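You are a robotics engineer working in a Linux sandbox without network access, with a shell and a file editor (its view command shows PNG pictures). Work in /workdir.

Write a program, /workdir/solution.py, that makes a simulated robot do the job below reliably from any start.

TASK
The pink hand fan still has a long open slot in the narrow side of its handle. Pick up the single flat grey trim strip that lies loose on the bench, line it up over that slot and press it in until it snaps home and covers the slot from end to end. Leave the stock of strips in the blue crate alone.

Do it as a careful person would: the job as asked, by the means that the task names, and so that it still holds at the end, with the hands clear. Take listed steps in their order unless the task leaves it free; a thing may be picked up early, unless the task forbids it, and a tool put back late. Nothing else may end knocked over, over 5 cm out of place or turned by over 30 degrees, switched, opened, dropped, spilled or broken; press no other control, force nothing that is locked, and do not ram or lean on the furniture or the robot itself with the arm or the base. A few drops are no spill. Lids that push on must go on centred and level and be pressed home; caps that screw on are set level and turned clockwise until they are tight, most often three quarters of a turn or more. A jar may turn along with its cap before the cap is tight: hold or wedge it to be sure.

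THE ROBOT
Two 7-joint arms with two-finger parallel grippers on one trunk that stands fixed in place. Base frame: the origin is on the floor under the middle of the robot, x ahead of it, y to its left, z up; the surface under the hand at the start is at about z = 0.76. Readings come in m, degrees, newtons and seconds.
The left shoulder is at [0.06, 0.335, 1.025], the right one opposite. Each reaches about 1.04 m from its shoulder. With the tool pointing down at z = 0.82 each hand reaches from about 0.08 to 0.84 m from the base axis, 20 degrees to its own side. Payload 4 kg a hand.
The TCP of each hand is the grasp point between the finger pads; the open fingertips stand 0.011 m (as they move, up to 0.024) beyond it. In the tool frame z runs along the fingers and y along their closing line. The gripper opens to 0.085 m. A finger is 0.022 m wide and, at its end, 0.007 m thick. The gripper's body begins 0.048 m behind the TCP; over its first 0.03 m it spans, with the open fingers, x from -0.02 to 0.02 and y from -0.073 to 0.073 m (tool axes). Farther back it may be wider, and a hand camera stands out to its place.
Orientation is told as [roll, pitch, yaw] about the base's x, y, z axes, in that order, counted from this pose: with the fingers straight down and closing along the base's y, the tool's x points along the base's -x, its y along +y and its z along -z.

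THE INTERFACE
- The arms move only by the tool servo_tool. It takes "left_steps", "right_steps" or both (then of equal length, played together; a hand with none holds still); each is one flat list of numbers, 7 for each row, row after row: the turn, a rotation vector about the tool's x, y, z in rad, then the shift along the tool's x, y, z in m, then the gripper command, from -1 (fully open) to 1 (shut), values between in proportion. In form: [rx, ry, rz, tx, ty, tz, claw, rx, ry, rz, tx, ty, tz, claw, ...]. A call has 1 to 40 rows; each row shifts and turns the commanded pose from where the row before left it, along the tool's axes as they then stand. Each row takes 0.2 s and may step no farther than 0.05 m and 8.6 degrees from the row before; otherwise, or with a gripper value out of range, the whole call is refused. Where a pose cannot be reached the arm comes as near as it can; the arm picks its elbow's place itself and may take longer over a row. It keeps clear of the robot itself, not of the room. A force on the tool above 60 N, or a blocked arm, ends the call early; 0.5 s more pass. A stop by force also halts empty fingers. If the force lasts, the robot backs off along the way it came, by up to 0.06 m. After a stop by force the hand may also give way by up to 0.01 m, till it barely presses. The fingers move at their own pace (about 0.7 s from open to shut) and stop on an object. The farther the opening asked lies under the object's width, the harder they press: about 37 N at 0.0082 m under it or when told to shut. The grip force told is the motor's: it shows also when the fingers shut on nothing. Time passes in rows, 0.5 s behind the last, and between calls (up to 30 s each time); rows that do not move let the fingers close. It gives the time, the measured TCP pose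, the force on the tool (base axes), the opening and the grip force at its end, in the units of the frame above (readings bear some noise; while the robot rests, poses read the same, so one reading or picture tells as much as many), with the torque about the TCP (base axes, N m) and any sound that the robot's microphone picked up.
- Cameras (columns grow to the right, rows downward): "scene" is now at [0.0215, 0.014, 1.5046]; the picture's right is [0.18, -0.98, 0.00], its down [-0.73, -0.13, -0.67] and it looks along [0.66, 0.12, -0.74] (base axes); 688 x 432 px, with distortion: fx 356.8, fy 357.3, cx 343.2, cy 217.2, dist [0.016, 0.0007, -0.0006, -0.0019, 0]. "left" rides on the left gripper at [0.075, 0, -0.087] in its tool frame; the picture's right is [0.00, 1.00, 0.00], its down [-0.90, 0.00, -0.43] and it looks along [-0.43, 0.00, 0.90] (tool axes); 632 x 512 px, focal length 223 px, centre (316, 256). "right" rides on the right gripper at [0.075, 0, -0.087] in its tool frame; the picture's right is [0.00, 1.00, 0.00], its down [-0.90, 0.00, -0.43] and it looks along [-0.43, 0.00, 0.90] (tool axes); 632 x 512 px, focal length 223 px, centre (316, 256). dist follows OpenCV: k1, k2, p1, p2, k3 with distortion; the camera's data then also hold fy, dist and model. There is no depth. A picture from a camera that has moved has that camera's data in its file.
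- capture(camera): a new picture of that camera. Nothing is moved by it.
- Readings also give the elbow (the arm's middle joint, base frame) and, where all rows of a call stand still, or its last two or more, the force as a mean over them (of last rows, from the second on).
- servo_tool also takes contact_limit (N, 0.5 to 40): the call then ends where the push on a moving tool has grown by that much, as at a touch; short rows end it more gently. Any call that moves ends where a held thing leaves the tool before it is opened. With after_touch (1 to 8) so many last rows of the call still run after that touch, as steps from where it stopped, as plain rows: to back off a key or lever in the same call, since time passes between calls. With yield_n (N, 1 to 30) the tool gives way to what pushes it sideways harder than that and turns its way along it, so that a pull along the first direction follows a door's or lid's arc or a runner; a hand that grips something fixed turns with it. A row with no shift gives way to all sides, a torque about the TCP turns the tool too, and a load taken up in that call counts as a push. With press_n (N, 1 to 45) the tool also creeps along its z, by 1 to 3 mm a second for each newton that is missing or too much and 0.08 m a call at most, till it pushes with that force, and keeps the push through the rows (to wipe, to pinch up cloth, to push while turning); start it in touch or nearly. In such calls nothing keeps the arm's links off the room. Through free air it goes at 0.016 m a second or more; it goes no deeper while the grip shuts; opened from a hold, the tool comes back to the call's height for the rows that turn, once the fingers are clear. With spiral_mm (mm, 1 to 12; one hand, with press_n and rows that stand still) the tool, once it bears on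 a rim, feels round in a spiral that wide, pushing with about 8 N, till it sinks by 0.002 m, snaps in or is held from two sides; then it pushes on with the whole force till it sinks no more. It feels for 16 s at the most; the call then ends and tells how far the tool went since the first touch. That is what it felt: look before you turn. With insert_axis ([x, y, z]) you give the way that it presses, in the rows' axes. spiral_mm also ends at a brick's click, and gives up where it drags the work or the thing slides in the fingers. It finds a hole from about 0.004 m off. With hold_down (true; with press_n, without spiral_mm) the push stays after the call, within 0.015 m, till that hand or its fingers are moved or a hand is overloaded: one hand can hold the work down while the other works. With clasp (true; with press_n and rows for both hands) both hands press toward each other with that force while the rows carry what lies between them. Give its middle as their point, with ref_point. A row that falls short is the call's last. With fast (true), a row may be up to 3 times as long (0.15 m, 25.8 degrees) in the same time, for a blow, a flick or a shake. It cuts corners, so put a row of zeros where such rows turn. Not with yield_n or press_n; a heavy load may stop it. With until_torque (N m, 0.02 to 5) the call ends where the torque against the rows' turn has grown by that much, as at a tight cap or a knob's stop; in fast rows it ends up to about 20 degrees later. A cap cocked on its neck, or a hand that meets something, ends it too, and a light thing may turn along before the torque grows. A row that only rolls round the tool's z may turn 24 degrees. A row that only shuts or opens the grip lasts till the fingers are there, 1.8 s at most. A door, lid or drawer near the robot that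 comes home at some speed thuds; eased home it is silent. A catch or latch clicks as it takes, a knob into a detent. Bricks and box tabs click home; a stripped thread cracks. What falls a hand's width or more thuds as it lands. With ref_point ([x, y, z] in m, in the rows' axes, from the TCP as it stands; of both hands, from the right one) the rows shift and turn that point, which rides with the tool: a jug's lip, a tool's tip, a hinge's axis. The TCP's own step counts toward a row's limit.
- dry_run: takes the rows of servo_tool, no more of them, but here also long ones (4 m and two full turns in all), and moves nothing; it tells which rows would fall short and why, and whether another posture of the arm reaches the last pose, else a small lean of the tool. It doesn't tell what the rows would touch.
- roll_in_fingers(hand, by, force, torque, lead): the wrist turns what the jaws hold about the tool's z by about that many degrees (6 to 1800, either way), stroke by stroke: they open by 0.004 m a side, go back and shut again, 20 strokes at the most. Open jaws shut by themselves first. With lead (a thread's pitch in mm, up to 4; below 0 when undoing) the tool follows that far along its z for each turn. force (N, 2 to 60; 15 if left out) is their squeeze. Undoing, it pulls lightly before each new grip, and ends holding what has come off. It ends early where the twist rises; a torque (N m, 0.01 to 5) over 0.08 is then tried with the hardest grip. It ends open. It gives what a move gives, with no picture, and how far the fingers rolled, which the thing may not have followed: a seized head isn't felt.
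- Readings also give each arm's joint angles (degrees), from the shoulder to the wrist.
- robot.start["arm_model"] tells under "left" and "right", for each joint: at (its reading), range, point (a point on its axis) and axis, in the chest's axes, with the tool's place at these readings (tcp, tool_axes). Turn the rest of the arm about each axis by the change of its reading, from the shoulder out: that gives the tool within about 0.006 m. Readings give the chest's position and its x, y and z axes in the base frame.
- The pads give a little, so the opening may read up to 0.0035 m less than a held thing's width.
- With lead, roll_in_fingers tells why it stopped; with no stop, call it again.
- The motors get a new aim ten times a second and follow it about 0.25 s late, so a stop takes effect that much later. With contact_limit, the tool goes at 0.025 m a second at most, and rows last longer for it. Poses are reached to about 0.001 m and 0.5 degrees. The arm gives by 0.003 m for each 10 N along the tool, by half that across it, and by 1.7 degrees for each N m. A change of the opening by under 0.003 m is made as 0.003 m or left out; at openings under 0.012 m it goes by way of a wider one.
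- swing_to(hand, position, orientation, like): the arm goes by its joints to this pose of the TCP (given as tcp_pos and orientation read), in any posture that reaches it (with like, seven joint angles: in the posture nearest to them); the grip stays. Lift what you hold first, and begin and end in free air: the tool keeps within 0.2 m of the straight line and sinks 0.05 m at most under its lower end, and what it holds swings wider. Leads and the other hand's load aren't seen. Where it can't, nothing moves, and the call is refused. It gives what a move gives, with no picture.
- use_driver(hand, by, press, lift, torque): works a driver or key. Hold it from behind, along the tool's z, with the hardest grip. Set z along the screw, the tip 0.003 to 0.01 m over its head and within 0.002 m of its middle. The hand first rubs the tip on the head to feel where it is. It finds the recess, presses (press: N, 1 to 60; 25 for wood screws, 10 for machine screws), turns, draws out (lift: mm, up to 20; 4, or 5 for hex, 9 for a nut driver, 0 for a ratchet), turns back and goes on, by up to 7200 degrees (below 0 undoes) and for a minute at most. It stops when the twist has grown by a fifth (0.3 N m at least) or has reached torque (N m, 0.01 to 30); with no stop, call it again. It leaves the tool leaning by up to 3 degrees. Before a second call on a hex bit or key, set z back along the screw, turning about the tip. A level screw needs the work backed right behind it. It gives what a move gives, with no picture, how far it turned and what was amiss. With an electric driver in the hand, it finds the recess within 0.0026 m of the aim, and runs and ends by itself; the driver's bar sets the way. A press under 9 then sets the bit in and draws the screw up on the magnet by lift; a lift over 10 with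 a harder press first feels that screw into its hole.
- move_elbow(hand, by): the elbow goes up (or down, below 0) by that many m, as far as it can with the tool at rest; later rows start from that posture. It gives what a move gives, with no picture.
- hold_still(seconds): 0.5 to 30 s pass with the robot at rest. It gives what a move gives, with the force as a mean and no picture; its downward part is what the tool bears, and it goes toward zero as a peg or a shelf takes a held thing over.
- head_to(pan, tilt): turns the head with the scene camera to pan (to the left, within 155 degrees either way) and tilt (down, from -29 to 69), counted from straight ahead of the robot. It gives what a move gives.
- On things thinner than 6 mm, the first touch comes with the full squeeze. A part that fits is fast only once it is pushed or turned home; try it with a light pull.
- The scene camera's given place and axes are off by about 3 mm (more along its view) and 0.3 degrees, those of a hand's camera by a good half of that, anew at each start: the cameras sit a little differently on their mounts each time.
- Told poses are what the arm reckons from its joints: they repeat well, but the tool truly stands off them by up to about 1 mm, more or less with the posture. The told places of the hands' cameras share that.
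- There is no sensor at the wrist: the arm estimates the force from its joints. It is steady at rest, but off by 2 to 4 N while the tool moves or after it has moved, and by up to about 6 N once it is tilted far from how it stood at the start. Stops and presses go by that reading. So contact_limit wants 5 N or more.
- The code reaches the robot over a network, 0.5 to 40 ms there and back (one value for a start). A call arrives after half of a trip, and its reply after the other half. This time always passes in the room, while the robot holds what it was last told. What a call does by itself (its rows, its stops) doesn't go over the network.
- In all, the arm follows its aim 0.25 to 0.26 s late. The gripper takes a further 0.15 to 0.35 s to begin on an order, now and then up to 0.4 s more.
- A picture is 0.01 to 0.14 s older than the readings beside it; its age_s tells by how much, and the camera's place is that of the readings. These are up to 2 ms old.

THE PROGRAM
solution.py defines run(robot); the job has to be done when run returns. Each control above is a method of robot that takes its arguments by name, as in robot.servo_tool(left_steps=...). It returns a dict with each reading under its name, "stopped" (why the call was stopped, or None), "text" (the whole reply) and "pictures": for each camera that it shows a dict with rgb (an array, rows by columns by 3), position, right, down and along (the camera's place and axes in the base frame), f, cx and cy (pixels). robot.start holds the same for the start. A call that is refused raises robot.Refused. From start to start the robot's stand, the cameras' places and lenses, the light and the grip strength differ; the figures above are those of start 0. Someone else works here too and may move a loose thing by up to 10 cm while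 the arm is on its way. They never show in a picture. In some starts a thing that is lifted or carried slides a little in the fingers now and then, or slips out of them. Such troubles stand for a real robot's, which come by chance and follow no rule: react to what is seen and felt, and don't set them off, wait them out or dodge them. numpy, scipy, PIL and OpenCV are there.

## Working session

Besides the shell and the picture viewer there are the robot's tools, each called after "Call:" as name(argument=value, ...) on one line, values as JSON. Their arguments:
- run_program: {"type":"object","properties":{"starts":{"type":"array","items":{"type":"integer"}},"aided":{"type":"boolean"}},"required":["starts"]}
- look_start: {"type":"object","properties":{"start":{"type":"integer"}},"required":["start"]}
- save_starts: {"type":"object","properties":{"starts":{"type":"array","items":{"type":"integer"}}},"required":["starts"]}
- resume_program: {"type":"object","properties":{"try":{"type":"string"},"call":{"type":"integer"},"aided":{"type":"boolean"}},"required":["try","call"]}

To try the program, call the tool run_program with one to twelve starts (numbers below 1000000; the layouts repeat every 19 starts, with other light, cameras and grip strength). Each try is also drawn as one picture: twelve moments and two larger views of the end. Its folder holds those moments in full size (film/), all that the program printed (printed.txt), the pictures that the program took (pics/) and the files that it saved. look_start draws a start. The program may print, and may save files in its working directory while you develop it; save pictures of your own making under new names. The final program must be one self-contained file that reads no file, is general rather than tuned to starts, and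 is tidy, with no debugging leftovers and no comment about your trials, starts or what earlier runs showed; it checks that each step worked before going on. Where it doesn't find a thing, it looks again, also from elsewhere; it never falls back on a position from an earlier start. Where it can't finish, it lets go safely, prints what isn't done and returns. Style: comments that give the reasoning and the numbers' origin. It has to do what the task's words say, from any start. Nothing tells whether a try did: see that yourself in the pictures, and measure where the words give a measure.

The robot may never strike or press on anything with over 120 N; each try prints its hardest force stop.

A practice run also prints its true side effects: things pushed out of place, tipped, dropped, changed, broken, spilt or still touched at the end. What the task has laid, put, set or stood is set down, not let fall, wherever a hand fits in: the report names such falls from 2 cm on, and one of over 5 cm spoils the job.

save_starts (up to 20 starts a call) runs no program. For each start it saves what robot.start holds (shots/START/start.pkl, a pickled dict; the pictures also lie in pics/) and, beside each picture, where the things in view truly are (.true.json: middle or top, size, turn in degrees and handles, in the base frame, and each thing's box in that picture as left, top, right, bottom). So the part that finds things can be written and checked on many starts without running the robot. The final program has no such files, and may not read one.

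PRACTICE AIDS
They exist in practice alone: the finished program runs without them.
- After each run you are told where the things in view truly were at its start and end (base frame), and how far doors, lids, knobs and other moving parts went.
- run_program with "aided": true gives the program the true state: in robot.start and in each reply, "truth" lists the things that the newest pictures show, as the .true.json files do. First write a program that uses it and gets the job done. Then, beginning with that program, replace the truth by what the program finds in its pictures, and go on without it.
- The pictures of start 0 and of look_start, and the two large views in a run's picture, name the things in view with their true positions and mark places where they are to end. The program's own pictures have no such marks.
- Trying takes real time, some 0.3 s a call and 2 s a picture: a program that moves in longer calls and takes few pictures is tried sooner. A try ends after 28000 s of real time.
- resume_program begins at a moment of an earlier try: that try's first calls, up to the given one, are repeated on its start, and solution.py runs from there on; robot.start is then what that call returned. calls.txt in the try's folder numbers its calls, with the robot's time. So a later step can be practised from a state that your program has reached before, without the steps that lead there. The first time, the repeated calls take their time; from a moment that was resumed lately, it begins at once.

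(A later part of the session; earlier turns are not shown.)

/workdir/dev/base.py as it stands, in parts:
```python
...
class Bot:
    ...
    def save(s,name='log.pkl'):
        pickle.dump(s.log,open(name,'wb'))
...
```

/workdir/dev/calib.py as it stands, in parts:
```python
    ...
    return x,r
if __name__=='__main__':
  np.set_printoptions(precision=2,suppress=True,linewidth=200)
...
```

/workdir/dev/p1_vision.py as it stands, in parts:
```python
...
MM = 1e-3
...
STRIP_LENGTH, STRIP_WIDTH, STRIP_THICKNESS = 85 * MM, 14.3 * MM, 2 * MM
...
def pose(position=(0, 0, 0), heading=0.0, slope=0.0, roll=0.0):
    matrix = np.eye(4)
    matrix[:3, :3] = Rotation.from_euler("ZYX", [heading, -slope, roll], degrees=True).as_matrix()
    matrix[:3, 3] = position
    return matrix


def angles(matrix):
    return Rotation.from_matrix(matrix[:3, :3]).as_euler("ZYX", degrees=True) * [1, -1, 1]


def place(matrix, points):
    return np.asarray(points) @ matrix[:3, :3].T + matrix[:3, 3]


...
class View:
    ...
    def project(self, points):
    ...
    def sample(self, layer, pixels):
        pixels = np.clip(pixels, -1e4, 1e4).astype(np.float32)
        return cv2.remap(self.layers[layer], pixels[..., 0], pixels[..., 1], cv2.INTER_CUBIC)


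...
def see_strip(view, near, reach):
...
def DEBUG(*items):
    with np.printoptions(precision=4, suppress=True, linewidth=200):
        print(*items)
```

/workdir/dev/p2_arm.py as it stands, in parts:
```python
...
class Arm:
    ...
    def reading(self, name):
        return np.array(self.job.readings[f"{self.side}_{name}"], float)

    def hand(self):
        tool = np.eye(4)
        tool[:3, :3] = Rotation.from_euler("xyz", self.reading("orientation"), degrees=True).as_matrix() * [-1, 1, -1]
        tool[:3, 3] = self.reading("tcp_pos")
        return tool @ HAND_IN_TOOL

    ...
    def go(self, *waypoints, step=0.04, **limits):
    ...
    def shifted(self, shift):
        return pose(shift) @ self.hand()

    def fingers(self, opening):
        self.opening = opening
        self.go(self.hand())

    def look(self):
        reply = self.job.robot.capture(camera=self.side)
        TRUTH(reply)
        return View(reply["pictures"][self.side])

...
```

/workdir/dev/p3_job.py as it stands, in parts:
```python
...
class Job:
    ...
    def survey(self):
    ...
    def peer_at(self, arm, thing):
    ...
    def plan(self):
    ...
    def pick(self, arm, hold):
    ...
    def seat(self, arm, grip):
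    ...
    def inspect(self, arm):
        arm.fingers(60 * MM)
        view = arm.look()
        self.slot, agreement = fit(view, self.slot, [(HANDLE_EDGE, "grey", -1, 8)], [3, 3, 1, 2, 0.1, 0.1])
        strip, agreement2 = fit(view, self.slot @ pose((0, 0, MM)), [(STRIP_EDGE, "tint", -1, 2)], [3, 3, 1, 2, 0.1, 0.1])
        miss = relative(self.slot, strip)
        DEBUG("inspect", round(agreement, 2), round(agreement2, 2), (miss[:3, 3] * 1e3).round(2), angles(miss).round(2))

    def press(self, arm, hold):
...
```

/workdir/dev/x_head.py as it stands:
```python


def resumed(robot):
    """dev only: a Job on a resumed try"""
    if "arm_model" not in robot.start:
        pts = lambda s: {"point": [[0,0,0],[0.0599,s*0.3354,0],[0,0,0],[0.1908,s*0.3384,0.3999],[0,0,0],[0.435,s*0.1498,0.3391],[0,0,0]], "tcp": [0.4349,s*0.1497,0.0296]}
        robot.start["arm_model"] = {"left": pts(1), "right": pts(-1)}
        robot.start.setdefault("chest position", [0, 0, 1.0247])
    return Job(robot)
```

Call:
resume_program(try="runs/013_start3", call=20, aided=true)

```text
start 3: the program crashed; ended at 50 s after 25 calls; force stops 0; side effects: fan tipped; fan was pushed out of place; picture: runs/017_start3/film.png
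truly, at the start (base frame, m): screwless hand fan middle [0.813, -0.079, 0.783], turned -18.0 degrees; trim strip middle [0.72, 0.05, 0.761], turned -90.0 degrees; charging cable middle [0.814, -0.17, 0.763]; driver bit middle [0.753, -0.511, 0.777], turned to -0.0 degrees (shut 0.0, open 360.0)
truly, at the end (base frame, m): screwless hand fan middle [0.817, -0.061, 0.78], turned 11.0 degrees; trim strip middle [0.778, -0.021, 0.761], turned -17.0 degrees; fan impeller middle [0.903, -0.045, 0.802], turned to -0.3 degrees (shut 0.0, open 360.0); fan head middle [0.903, -0.045, 0.795], turned to -0.0 degrees (shut 0.0, open 80.0); charging cable middle [0.814, -0.17, 0.763]; charging plug middle [0.91, -0.172, 0.765], turned -91.0 degrees; phone middle [0.993, -0.174, 0.765], turned -91.0 degrees; red work block middle [0.85, -0.3, 0.775], turned -88.0 degrees; small screwdriver middle [0.891, -0.375, 0.764], turned -78.0 degrees; screw feeder middle [1.055, -0.341, 0.836], turned -90.0 degrees
truly, parts that move: driver bit turns from 0 (shut) to 360 (open) degrees: -0 at the start, -0 to -0 on the way, -0 at the end; fan button slides from 0 (shut) to 1 (open) mm: -0 at the start, -0 to -0 on the way, -0 at the end; fan head turns from 0 (shut) to 80 (open) degrees: 0 at the start, 0 to 0 on the way, -0 at the end; fan impeller turns from 0 (shut) to 360 (open) degrees: -0.3 at the start, -0.3 to -0.3 on the way, -0.3 at the end
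0.0143 30.0
   TRUE screwless hand fan [0.813, -0.079, 0.783] -18.0 3 [0.76, 0.806]
   TRUE trim strip [0.781, 0.003, 0.798] -17.0 1 [0.797, 0.8]
   TRUE screwless hand fan [0.813, -0.079, 0.783] -18.0 3 [0.76, 0.806]
   TRUE trim strip [0.782, 0.003, 0.771] -17.0 1 [0.77, 0.773]
   TRUE screwless hand fan [0.813, -0.079, 0.783] -18.0 3 [0.76, 0.806]
   TRUE trim strip [0.779, -0.005, 0.772] -17.0 1 [0.77, 0.773]
   TRUE screwless hand fan [0.813, -0.079, 0.783] -18.0 3 [0.76, 0.806]
   TRUE trim strip [0.778, -0.008, 0.772] -17.0 1 [0.77, 0.773]
   TRUE screwless hand fan [0.813, -0.079, 0.783] -18.0 3 [0.76, 0.806]
   TRUE trim strip [0.777, -0.012, 0.77] -17.0 0 [0.769, 0.772]
   TRUE screwless hand fan [0.813, -0.079, 0.783] -18.0 3 [0.76, 0.806]
   TRUE trim strip [0.775, -0.018, 0.77] -17.0 0 [0.769, 0.772]
   TRUE screwless hand fan [0.812, -0.08, 0.783] -17.0 3 [0.76, 0.806]
   TRUE trim strip [0.778, -0.021, 0.761] -17.0 0 [0.76, 0.762]
  strip? 0.77 1.0 -115 [ 0.7783 -0.0213  0.7611] [163.3606  -0.0114  -0.0009]
plan left [ 0. 32.  0.]
   TRUE screwless hand fan [0.812, -0.08, 0.783] -17.0 3 [0.76, 0.806]
   TRUE trim strip [0.778, -0.021, 0.761] -17.0 0 [0.76, 0.762]
  strip? 0.79 1.0 -115 [ 0.7782 -0.0214  0.7609] [163.3895   0.0179  -0.0016]
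   TRUE screwless hand fan [0.817, -0.061, 0.78] 10.0 89 [0.758, 0.802]
   TRUE trim strip [0.778, -0.021, 0.761] -17.0 0 [0.76, 0.762]
  close 1.0 [ 0.7782 -0.0211  0.7604] [-16.4273  -0.1417   0.0087]
  stopped: stopped in row 6 (left hand): the force on the tool changed by as much as was asked; the c
  touch [ 0.7779 -0.0233  0.7735] [0.7 1.2 0.3]
   TRUE screwless hand fan [0.817, -0.061, 0.78] 11.0 89 [0.758, 0.802]
   TRUE trim strip [0.778, -0.021, 0.761] -17.0 0 [0.76, 0.762]
  down 0.9924242424242424 [ -7.079    2.085  -11.0773]
  width 0.0076 0.1
   TRUE screwless hand fan [0.817, -0.061, 0.78] 11.0 89 [0.758, 0.802]
   TRUE trim strip [0.778, -0.021, 0.761] -17.0 0 [0.76, 0.762]
Traceback (most recent call last):
  File "solution.py", line 541, in run
    job.seat(arm, grip)
    ~~~~~~~~^^^^^^^^^^^
  File "solution.py", line 450, in seat
    back = -0.05 * np.sign(grip[0, 0])
                           ~~~~^^^^^^
TypeError: 'NoneType' object is not subscriptable
```

```bash
cd /workdir && cat > dev/x1.py <<'E'

def run(robot):
    job = resumed(robot); arm = job.arms[0]
    job.survey()
    job.strip = see_strip(job.peer_at(arm, job.strip), job.strip, 0.2)
    hold = pose((-0.034, 0, -STRIP_THICKNESS), 0, 50)
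    grip = job.pick(arm, hold)
    s = job.strip
    foot = s @ pose((0.0425, 0, 0))
    way = [foot @ pose((0, 0, 0.008), 0, -a) @ pose((-0.0425, 0, 0)) @ hold for a in range(0, 106, 15)]
    arm.go(*way)
    arm.look()
    DEBUG(arm.hand()[:3,3], angles(arm.hand()), arm.reading("joint angles"), arm.reading("wrist_force"))
    arm.go(arm.shifted((0, 0, -0.005)))
    arm.fingers(0.04)
    arm.look()
    arm.go(arm.shifted((0, 0, 0.05)))
    near = s @ pose((0.085, 0, 0))
    job.strip = see_strip(job.peer_at(arm, near), near, 0.2)
    arm.go(job.strip @ pose((0, 0, 0.03), 180, 32)); arm.look()
E
cat dev/p1_vision.py dev/p2_arm.py dev/p3_job.py dev/x_head.py dev/x1.py > solution.py
```

```text
(no output)
```

Call:
run_program(starts=[1], aided=true)

```text
start 1: the program crashed; ended at 43 s after 26 calls; force stops 0; side effects: none; picture: runs/018_start1/film.png
truly, at the start (base frame, m): screwless hand fan middle [0.713, -0.079, 0.783], turned -18.0 degrees; charging cable middle [0.714, -0.17, 0.763]; trim strip middle [0.62, 0.05, 0.761], turned -90.0 degrees; red work block middle [0.75, -0.3, 0.775], turned -88.0 degrees; small screwdriver middle [0.791, -0.375, 0.764], turned -78.0 degrees; fan head middle [0.797, -0.106, 0.788], turned to 0.0 degrees (shut 0.0, open 80.0); driver bit middle [0.653, -0.511, 0.777], turned to -0.0 degrees (shut 0.0, open 360.0); charging plug middle [0.81, -0.171, 0.765], turned -91.0 degrees
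truly, at the end (base frame, m): screwless hand fan middle [0.713, -0.079, 0.783], turned -18.0 degrees; trim strip middle [0.618, 0.057, 0.761], turned -90.0 degrees; charging cable middle [0.714, -0.17, 0.763]; fan head middle [0.797, -0.106, 0.788], turned to 0.0 degrees (shut 0.0, open 80.0); charging plug middle [0.81, -0.171, 0.765], turned -91.0 degrees; red work block middle [0.75, -0.3, 0.775], turned -88.0 degrees; phone middle [0.893, -0.174, 0.765], turned -91.0 degrees; driver bit middle [0.653, -0.511, 0.777], turned to -0.0 degrees (shut 0.0, open 360.0); small screwdriver middle [0.791, -0.375, 0.764], turned -78.0 degrees
truly, parts that move: fan head turns from 0 (shut) to 80 (open) degrees: 0 at the start, 0 to 0 on the way, 0 at the end; driver bit turns from 0 (shut) to 360 (open) degrees: -0 at the start, -0 to -0 on the way, -0 at the end; fan button slides from 0 (shut) to 1 (open) mm: -0 at the start, -0 to -0 on the way, -0 at the end
   TRUE trim strip [0.62, 0.05, 0.761] -90.0 0 [0.76, 0.762]
  strip? 0.91 1.0 -174 [0.6216 0.0486 0.7613] [90.1334 -0.0229 -0.0178]
   TRUE screwless hand fan [0.713, -0.079, 0.783] -18.0 3 [0.76, 0.806]
   TRUE trim strip [0.62, 0.05, 0.761] -90.0 0 [0.76, 0.762]
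  strip? 0.9 1.0 -183 [0.6199 0.0487 0.7629] [90.2648  0.027  -0.0043]
   TRUE screwless hand fan [0.713, -0.079, 0.783] -18.0 3 [0.76, 0.806]
   TRUE trim strip [0.62, 0.05, 0.761] -90.0 0 [0.76, 0.762]
  close 1.0 [0.6202 0.0494 0.7635] [-89.7454   0.0216   0.0233]
  stopped: stopped in row 19 (left hand): the force on the tool changed by as much as was asked; the 
  touch [0.6199 0.0834 0.7605] [0.3 0.8 0.2]
  stopped: stopped in row 4 (left hand): the force on the tool changed by as much as was asked; the c
  touch [0.6199 0.0835 0.7605] [0.  0.7 0.2]
   TRUE screwless hand fan [0.713, -0.079, 0.783] -18.0 3 [0.76, 0.806]
   TRUE trim strip [0.62, 0.05, 0.761] -90.0 0 [0.76, 0.762]
  down 0.9696969696969697 [ 23.8371  -0.065  -24.5646]
  width 0.0145 30.3
   TRUE screwless hand fan [0.713, -0.079, 0.783] -18.0 3 [0.76, 0.806]
   TRUE trim strip [0.618, 0.049, 0.772] -91.0 1 [0.77, 0.774]
  held 0.81 [ 0.82 -1.32 -2.03 -0.96  1.8   0.    0.06]
   TRUE screwless hand fan [0.713, -0.079, 0.783] -18.0 3 [0.76, 0.806]
   TRUE trim strip [0.619, 0.017, 0.811] -94.0 77 [0.769, 0.853]
[0.6201 0.0264 0.8437] [-89.3 -26.4   0.3] [ 39.   79.3 -12.6   4.9  34.  112.1  54.6] [ 0.6 -0.3  0.2]
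   TRUE screwless hand fan [0.713, -0.079, 0.783] -18.0 3 [0.76, 0.806]
   TRUE trim strip [0.618, 0.057, 0.761] -90.0 0 [0.76, 0.762]
   TRUE screwless hand fan [0.713, -0.079, 0.783] -18.0 3 [0.76, 0.806]
   TRUE trim strip [0.618, 0.057, 0.761] -90.0 0 [0.76, 0.762]
  strip? 0.66 0.68 -175 [0.62   0.0559 0.7561] [89.7886 -0.0514 -0.0065]
  strip? 0.46 0.68 0 [0.6098 0.1056 0.7685] [115.0827   0.1633   0.0346]
  strip? 0.4 0.45 5 [ 0.6578 -0.1181  0.7697] [90.2792 -0.0095 -0.0129]
Traceback (most recent call last):
  File "solution.py", line 545, in run
    arm.go(job.strip @ pose((0, 0, 0.03), 180, 32)); arm.look()
           ~~~~~~~~~~^~~~~~~~~~~~~~~~~~~~~~~~~~~~~
ValueError: matmul: Input operand 0 does not have enough dimensions (has 0, gufunc core with signature (n?,k),(k,m?)->(n?,m?) requires 1)
```

```bash
cd /workdir && cat > dev/x1.py <<'E'

def run(robot):
    job = resumed(robot); arm = job.arms[0]
    job.survey()
    job.strip = see_strip(job.peer_at(arm, job.strip), job.strip, 0.2)
    hold = pose((-0.034, 0, -STRIP_THICKNESS), 0, 50)
    grip = job.pick(arm, hold)
    foot = pose((0.55, 0.2, 0.762), -105)
    way = [foot @ pose((0, 0, 0.008), 0, -a) @ pose((-0.0425, 0, 0)) @ hold for a in range(0, 106, 15)]
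    arm.go(*way)
    arm.look()
    DEBUG(arm.hand()[:3,3], angles(arm.hand()), arm.reading("joint angles"), arm.reading("wrist_force"))
    arm.go(arm.shifted((0, 0, -0.005)))
    arm.fingers(0.04)
    arm.look()
    arm.go(arm.shifted((0, 0, 0.05)))
    near = foot @ pose((0.0425, 0, 0))
    arm.opening = 0.085
    arm.go(near @ pose((0, 0, 0.1), 0, 20))
    job.strip = see_strip(arm.look(), near, 0.2)
    arm.go(job.strip @ pose((0, 0, 0.03), 180, 32)); arm.look()
    arm, hold = job.plan()
    grip = job.pick(arm, hold)
    job.seat(arm, grip)
    job.inspect(arm)
    job.press(arm, hold)
    job.inspect(arm)
    print("snapped", job.snapped)
E
cat dev/p1_vision.py dev/p2_arm.py dev/p3_job.py dev/x_head.py dev/x1.py > solution.py
```

```text
(no output)
```

Call:
run_program(starts=[1], aided=true)

```text
start 1: the program ran to its end; ended at 100 s after 74 calls; force stops 0; side effects: none; picture: runs/019_start1/film.png
truly, at the start (base frame, m): screwless hand fan middle [0.713, -0.079, 0.783], turned -18.0 degrees; charging cable middle [0.714, -0.17, 0.763]; trim strip middle [0.62, 0.05, 0.761], turned -90.0 degrees; red work block middle [0.75, -0.3, 0.775], turned -88.0 degrees; small screwdriver middle [0.791, -0.375, 0.764], turned -78.0 degrees; fan head middle [0.797, -0.106, 0.788], turned to 0.0 degrees (shut 0.0, open 80.0); driver bit middle [0.653, -0.511, 0.777], turned to -0.0 degrees (shut 0.0, open 360.0); charging plug middle [0.81, -0.171, 0.765], turned -91.0 degrees
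truly, at the end (base frame, m): screwless hand fan middle [0.713, -0.079, 0.783], turned -18.0 degrees; trim strip middle [0.703, -0.076, 0.801], turned -18.0 degrees; fan head middle [0.797, -0.106, 0.788], turned to 0.0 degrees (shut 0.0, open 80.0); charging cable middle [0.714, -0.17, 0.763]; charging plug middle [0.81, -0.171, 0.765], turned -91.0 degrees; phone middle [0.893, -0.174, 0.765], turned -91.0 degrees; red work block middle [0.75, -0.3, 0.775], turned -88.0 degrees; small screwdriver middle [0.791, -0.375, 0.764], turned -78.0 degrees; screw feeder middle [0.955, -0.341, 0.836], turned -90.0 degrees; driver bit middle [0.653, -0.511, 0.777], turned to -0.0 degrees (shut 0.0, open 360.0)
truly, parts that move: fan head turns from 0 (shut) to 80 (open) degrees: 0 at the start, 0 to 0 on the way, 0 at the end; driver bit turns from 0 (shut) to 360 (open) degrees: -0 at the start, -0 to -0 on the way, -0 at the end; fan button slides from 0 (shut) to 1 (open) mm: -0 at the start, -0 to -0 on the way, -0 at the end
touch [0.5386 0.1506 0.7601] [ 0.7 -0.7  2. ]
   TRUE screwless hand fan [0.713, -0.079, 0.783] -18.0 3 [0.76, 0.806]
   TRUE trim strip [0.538, 0.151, 0.761] 75.0 180 [0.76, 0.762]
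  down 1.0 [ 1.6679 -0.0823  1.1343]
  width 0.0145 30.6
   TRUE screwless hand fan [0.713, -0.079, 0.783] -18.0 3 [0.76, 0.806]
   TRUE trim strip [0.538, 0.151, 0.771] 76.0 177 [0.77, 0.773]
  held 1.0 [-0.16 -0.59  0.43  0.38  1.04 -0.    0.37]
   TRUE screwless hand fan [0.713, -0.079, 0.783] -18.0 3 [0.76, 0.806]
   TRUE trim strip [0.67, -0.003, 0.826] -20.0 176 [0.822, 0.829]
  slot? 0.78 0.96 [ 0.704  -0.0755  0.8028] [-17.9095   3.2031  -0.0469]
  held 0.97 [-0.09 -0.    0.53 -0.04  1.02 -0.01  0.18]
   TRUE screwless hand fan [0.713, -0.079, 0.783] -18.0 3 [0.76, 0.806]
   TRUE trim strip [0.703, -0.074, 0.809] -18.0 176 [0.807, 0.811]
  handle 0.89 [ 0.25 -0.83  0.17  0.03  0.    0.   -0.28]
  strip  0.99 [-0.34 -0.08 -0.99 -0.03  0.   -0.    0.09]
  miss [-0.12  1.6   3.07] [ 0.02 -0.16  0.  ]
  landed 10 [-0.0758  0.0072 -0.3281]
   TRUE screwless hand fan [0.713, -0.078, 0.783] -18.0 3 [0.76, 0.806]
   TRUE trim strip [0.703, -0.075, 0.806] -18.0 176 [0.803, 0.809]
  handle 0.92 [ 0.06 -0.08 -0.92  0.05  0.    0.   -0.17]
  strip  0.94 [-0.1  -0.37 -0.64  0.02 -0.02 -0.   -0.  ]
  miss [0.03 0.07 0.6 ] [-0.09  0.24  0.24]
   TRUE screwless hand fan [0.713, -0.078, 0.783] -18.0 3 [0.76, 0.806]
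   TRUE trim strip [0.703, -0.075, 0.801] -18.0 177 [0.798, 0.805]
inspect 0.98 0.98 [-0.1  -0.43 -0.67] [0.02 0.   0.  ]
  stopped: stopped in row 14 (left hand): the force on the tool changed by as much as was asked; the 
  touch [ 0.7032 -0.0766  0.8031] [1.4 0.8 1.4]
  stopped: stopped in row 5 (left hand): the force on the tool changed by as much as was asked; the c
  touch [ 0.7029 -0.0766  0.8031] [1.4 0.8 1.3]
  press [-0.5 -0.1  0.6] [ 0.7029 -0.0766  0.8031]
  press [-2.7  0.5  5.1] [ 0.7036 -0.0769  0.8029]
  press [-2.  -0.1  8.9] [ 0.7036 -0.0769  0.8027]
  press [-4.1  1.1 13.7] [ 0.7036 -0.0769  0.8026]
  press [-4.2  1.5 16.5] [ 0.7038 -0.0768  0.8022]
  press [-5.1  2.5 21. ] [ 0.7038 -0.0768  0.8022]
  press [-5.3  1.8 25.1] [ 0.7038 -0.0768  0.8021]
  press [-4.5  2.1 29.2] [ 0.7038 -0.077   0.802 ]
  press [-5.2  2.7 33.4] [ 0.7039 -0.077   0.8021]
   TRUE screwless hand fan [0.713, -0.079, 0.783] -18.0 3 [0.76, 0.806]
   TRUE trim strip [0.703, -0.076, 0.801] -18.0 177 [0.798, 0.805]
inspect 0.99 0.92 [ 0.07 -0.34 -0.27] [ 0.01 -0.01  0.  ]
snapped False
```

```bash
cd /workdir && head -40 runs/019_start1/printed.txt | grep -v "hand fan"; python - <<'E'
from PIL import Image
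import glob
fs=sorted(glob.glob('runs/019_start1/pics/*_left.png'))
print(fs)
fs=fs[-12:]
W=Image.new('RGB',(6*240,2*480))
for i,f in enumerate(fs):
    im=Image.open(f).crop((276,220,356,380)).resize((240,480),Image.LANCZOS)
    W.paste(im,((i%6)*240,(i//6)*480))
W.save('pics/edge.png')
E
```

```text
survey [(0.81, array([ 0.7  , -0.073])), (0.56, array([ 0.769, -0.202])), (0.88, array([0.619, 0.05 ])), (0.69, array([0.307, 0.086]))]
   TRUE trim strip [0.62, 0.05, 0.761] -90.0 0 [0.76, 0.762]
  strip? 0.91 1.0 -174 [0.6216 0.0486 0.7613] [90.1334 -0.0229 -0.0178]
   TRUE trim strip [0.62, 0.05, 0.761] -90.0 0 [0.76, 0.762]
  strip? 0.9 1.0 -183 [0.6199 0.0487 0.7629] [90.2648  0.027  -0.0043]
   TRUE trim strip [0.62, 0.05, 0.761] -90.0 0 [0.76, 0.762]
  close 1.0 [0.6202 0.0492 0.7632] [-89.689    0.0255   0.0191]
  stopped: stopped in row 19 (left hand): the force on the tool changed by as much as was asked; the 
  touch [0.6207 0.0836 0.7606] [0.5 1.  0.5]
  stopped: stopped in row 5 (left hand): the force on the tool changed by as much as was asked; the c
  touch [0.6207 0.0837 0.7606] [0.4 1.1 0.5]
   TRUE trim strip [0.62, 0.05, 0.761] -90.0 0 [0.76, 0.762]
  down 0.9090909090909091 [ 23.8861  -0.8692 -24.434 ]
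  width 0.0145 31.0
   TRUE trim strip [0.62, 0.051, 0.772] -89.0 2 [0.77, 0.773]
  held 0.71 [-0.29  0.26 -1.5   0.66  1.2  -0.01  0.19]
   TRUE trim strip [0.548, 0.188, 0.813] 73.0 105 [0.771, 0.854]
[0.5459 0.182  0.8448] [-104.3  -54.8    0.5] [ 37.1  60.1 -15.8  74.1  55.3  91.8  32.9] [-0.1 -1.6  1. ]
   TRUE trim strip [0.538, 0.151, 0.761] 75.0 180 [0.76, 0.762]
   TRUE trim strip [0.538, 0.151, 0.761] 75.0 180 [0.76, 0.762]
  strip? 0.93 1.0 137 [0.5376 0.1489 0.7622] [75.6451 -0.0423 -0.0068]
   TRUE trim strip [0.538, 0.151, 0.761] 75.0 180 [0.76, 0.762]
plan left [ 0. 32.  0.]
   TRUE trim strip [0.538, 0.151, 0.761] 75.0 180 [0.76, 0.762]
  strip? 0.92 1.0 155 [0.5392 0.1514 0.7618] [75.2175 -0.0513  0.0011]
   TRUE trim strip [0.538, 0.151, 0.761] 75.0 180 [0.76, 0.762]
  close 1.0 [0.5391 0.1517 0.7624] [75.2634 -0.0416 -0.0162]
  stopped: stopped in row 18 (left hand): the force on the tool changed by as much as was asked; the 
  touch [0.5387 0.1507 0.7601] [ 0.6 -0.4  1.8]
['runs/019_start1/pics/000_left.png', 'runs/019_start1/pics/008_left.png', 'runs/019_start1/pics/010_left.png', 'runs/019_start1/pics/013_left.png', 'runs/019_start1/pics/018_left.png', 'runs/019_start1/pics/022_left.png', 'runs/019_start1/pics/025_left.png', 'runs/019_start1/pics/028_left.png', 'runs/019_start1/pics/032_left.png', 'runs/019_start1/pics/034_left.png', 'runs/019_start1/pics/037_left.png', 'runs/019_start1/pics/039_left.png', 'runs/019_start1/pics/044_left.png', 'runs/019_start1/pics/048_left.png', 'runs/019_start1/pics/051_left.png', 'runs/019_start1/pics/053_left.png', 'runs/019_start1/pics/066_left.png', 'runs/019_start1/pics/070_left.png', 'runs/019_start1/pics/089_left.png']
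```

View /workdir/pics/edge.png

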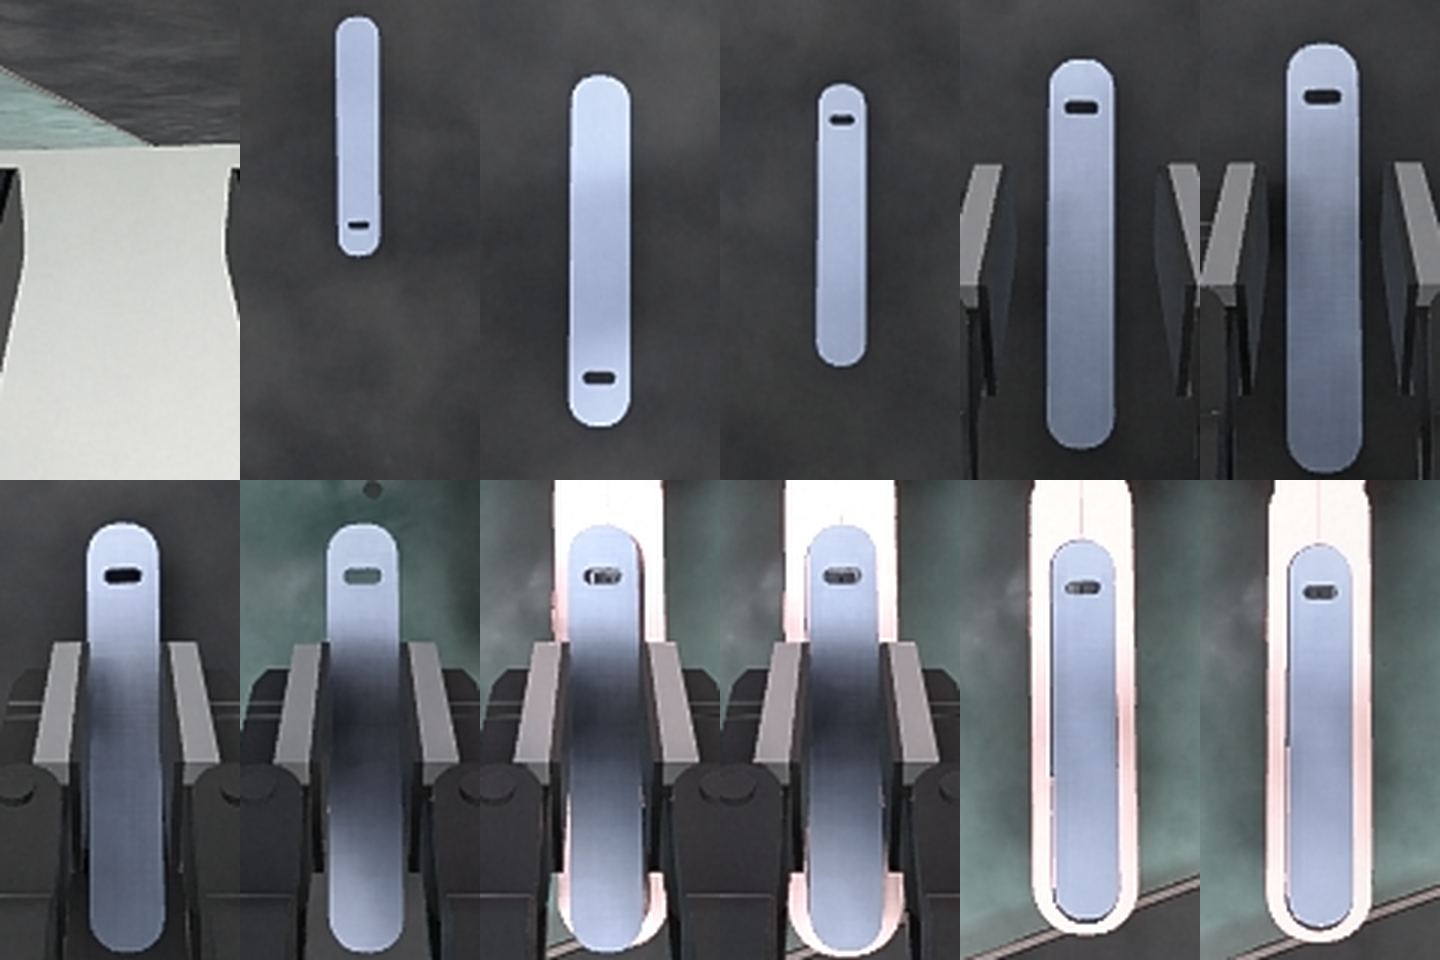

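```bash
cd /workdir && cat runs/013_start3/pics/018_left.json; cat > dev/t_ring.py <<'E'
import sys, json, glob
from PIL import Image
exec(open('dev/p1_vision.py').read())
DEBUG=lambda *a:None
def load(f):
    j=json.load(open(f.replace('.png','.json')))
    j['rgb']=np.array(Image.open(f).convert('RGB')); return View(j)
def ring(view, strip, x=23.5*MM, r=1.9*MM, d=1.1*MM):
    t=np.radians(np.arange(0,360,15)); circle=np.stack([np.cos(t),np.sin(t),0*t],-1)
    best=[]
    for dx in np.arange(-1,1.1,0.25):
        for dy in np.arange(-.5,.6,0.25):
            pts=np.array([x+dx*MM,dy*MM,0])+np.array([r-d,r,r+d])[:,None,None]*circle
            a,b,c=view.sample('grey',view.project(place(strip,pts)))
            best.append((np.mean((a+c)/2-b),dx,dy,b.mean()))
    return max(best)
if __name__=='__main__':
  tiles=[]
  for d in sorted(glob.glob('runs/013_*'))+['runs/019_start1']:
    fs=sorted(glob.glob(d+'/pics/*_left.png'))[1:5]
    if '019' in d: fs=[d+f'/pics/{n}_left.png' for n in('034','037','039','044')]
    out=[]
    for f in fs:
        v=load(f)
        near=pose((0.67,0.05,0.762)) if '019' not in d else pose((0.54,0.15,0.762))
        s=see_strip(v,near,0.12)
        if s is None: out.append('None'); continue
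        a=ring(v,s); b=ring(v,s,-23.5*MM)
        out.append('%.0fmm %5.1f (%.2f %.2f %3.0f) /%4.1f'%(1e3*np.linalg.norm(v.position-s[:3,3]),*a,b[0]))
    print(d[5:],' | '.join(out))
E
python dev/t_ring.py
```

```text
{"position": [0.7199, 0.035, 0.899], "right": [-1.0, -0.0035, -0.0022], "down": [-0.0033, 0.9932, -0.1166], "along": [0.0026, -0.1166, -0.9932], "f": 223.0, "cx": 316.0, "cy": 256.0, "age_s": 0.021}013_start10 242mm   6.8 (-1.00 0.50 181) / 1.0 | 207mm   5.8 (-1.00 0.00 177) / 0.3 | 152mm   8.3 (-1.00 0.00 149) / 0.9 | 140mm   9.1 (-1.00 0.00 157) / 1.6
013_start11 243mm  10.7 (-1.00 0.00 220) / 0.4 | 207mm  17.0 (-1.00 0.00 202) / 0.8 | 152mm  20.3 (-1.00 0.00 204) / 0.8 | 139mm  22.2 (-1.00 0.00 206) / 0.2
013_start12 248mm   4.7 (-1.00 0.50 205) / 0.1 | 207mm   5.5 (-1.00 0.00 169) / 0.4 | 152mm   9.2 (-1.00 0.25 184) / 1.0 | 143mm   9.5 (-1.00 0.00 180) / 0.7
013_start13 240mm   6.6 (-1.00 0.50 205) / 0.4 | 207mm   9.9 (-1.00 0.00 187) / 0.5 | 152mm  13.9 (-1.00 0.00 179) / 0.7 | 136mm  14.9 (-1.00 0.00 181) / 0.7
013_start2 242mm   6.4 (-0.75 0.25 194) / 2.3 | 207mm   9.1 (-1.00 0.00 172) / 2.3 | 152mm  13.2 (-1.00 0.00 165) / 0.6 | 139mm   9.9 (-1.00 0.25 176) / 0.5
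013_start3 242mm  12.2 (-1.00 0.25 191) / 1.1 | 207mm  12.4 (-1.00 0.25 183) / 0.3 | 151mm  15.9 (-1.00 0.00 183) / 1.6 | 140mm  16.0 (-1.00 0.00 190) / 0.8
013_start4 240mm   7.4 (-0.75 0.25 179) / 0.8 | 207mm   6.0 (-1.00 0.00 139) / 0.8 | 152mm  11.4 (-1.00 0.00 142) / 0.5 | 137mm  11.0 (-1.00 0.25 170) / 1.0
013_start5 243mm   2.5 (-0.75 0.25 201) / 0.5 | 207mm   3.7 (-1.00 0.00 162) / 0.4 | 151mm   7.1 (-1.00 0.00 161) / 0.8 | 141mm   9.9 (-1.00 0.00 190) / 1.1
013_start6 243mm   9.7 (-1.00 0.00 171) / 1.4 | 207mm  13.0 (-1.00 0.00 165) / 1.1 | 152mm  14.2 (-1.00 0.00 154) / 1.5 | 141mm  13.8 (-1.00 0.00 155) / 1.7
013_start7 237mm   9.5 (-0.75 0.25 187) / 0.4 | 209mm  15.3 (-1.00 0.00 166) / 0.2 | 151mm  16.5 (-1.00 0.00 148) / 0.7 | 134mm  20.4 (-1.00 0.00 176) / 0.5
013_start8 243mm   4.0 (-0.75 0.00 178) / 0.1 | 207mm   6.0 (-1.00 0.00 160) / 0.2 | 152mm   8.9 (-1.00 0.00 153) / 0.3 | 139mm  11.2 (-1.00 0.00 190) / 1.2
013_start9 243mm   9.0 (-0.75 0.00 176) / 1.2 | 207mm   8.3 (-1.00 0.00 164) / 0.6 | 152mm  12.2 (-1.00 0.00 148) / 0.9 | 140mm  13.3 (-1.00 0.00 169) / 1.6
019_start1 169mm   0.3 (0.00 0.50 193) / 0.5 | 208mm   0.5 (0.25 -0.50 197) / 0.3 | 151mm   0.6 (-1.00 -0.50 179) / 0.6 | 138mm   0.4 (0.75 0.50 169) / 1.0
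```

```bash
cd /workdir && cat > dev/t_grip.py <<'E'
exec(open('dev/t_ring.py').read().split("if __name__")[0])
import itertools
vs=[]
for d in sorted(glob.glob('runs/013_*')):
    v=load(sorted(glob.glob(d+'/pics/*_left.png'))[3]); vs.append((v,see_strip(v,pose((0.67,0.05,0.762)),0.12)))
for r in (1.5,1.7,1.9,2.1):
    R=np.array([ring(v,s,22.3*MM,r*MM) for v,s in vs]); print(r,R.mean(0).round(2),R[:,0].min().round(1))
# gripper front face, rectified on the plane x_hand = 24 mm
tiles=[]
for f in ('runs/014_start3/pics/037_left.png','runs/013_start3/pics/018_left.png','runs/014_start3/pics/041_left.png'):
    j=json.load(open(f.replace('.png','.json'))); j['rgb']=np.array(Image.open(f).convert('RGB'))
    j.update(position=[0.075,0,-0.087],right=[0,1,0],down=[-0.9,0,-0.436],along=[-0.436,0,0.9]); v=View(j)
    y,s=np.meshgrid(np.arange(-80,80,1/3),np.arange(-5,95,1/3))
    px=v.project(np.stack([0*y+0.012,y*MM,0.024-s*MM],-1))
    im=np.dstack([cv2.remap(j['rgb'][...,c],px[...,0].astype('f'),px[...,1].astype('f'),cv2.INTER_CUBIC) for c in range(3)])
    im=(255*(im/255.)**0.6).astype('uint8').copy()
    for k in range(-80,80,10): cv2.line(im,((k+80)*3,0),((k+80)*3,300),(255,255,0) if k else (255,0,0),1)
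    for k in range(0,95,10): cv2.line(im,(0,(k+5)*3),(480,(k+5)*3),(255,255,0),1)
    tiles.append(im)
Image.fromarray(np.hstack(tiles)).save('pics/grip.png')
E
python dev/t_grip.py
```

```text
1.5 [1.264e+01 1.000e-01 6.000e-02 1.642e+02] 8.2
1.7 [1.4420e+01 1.5000e-01 2.0000e-02 1.6294e+02] 8.4
1.9 [1.2700e+01 1.0000e-01 2.0000e-02 1.6394e+02] 7.1
2.1 [8.0000e+00 6.0000e-02 4.0000e-02 1.6709e+02] 4.6
```

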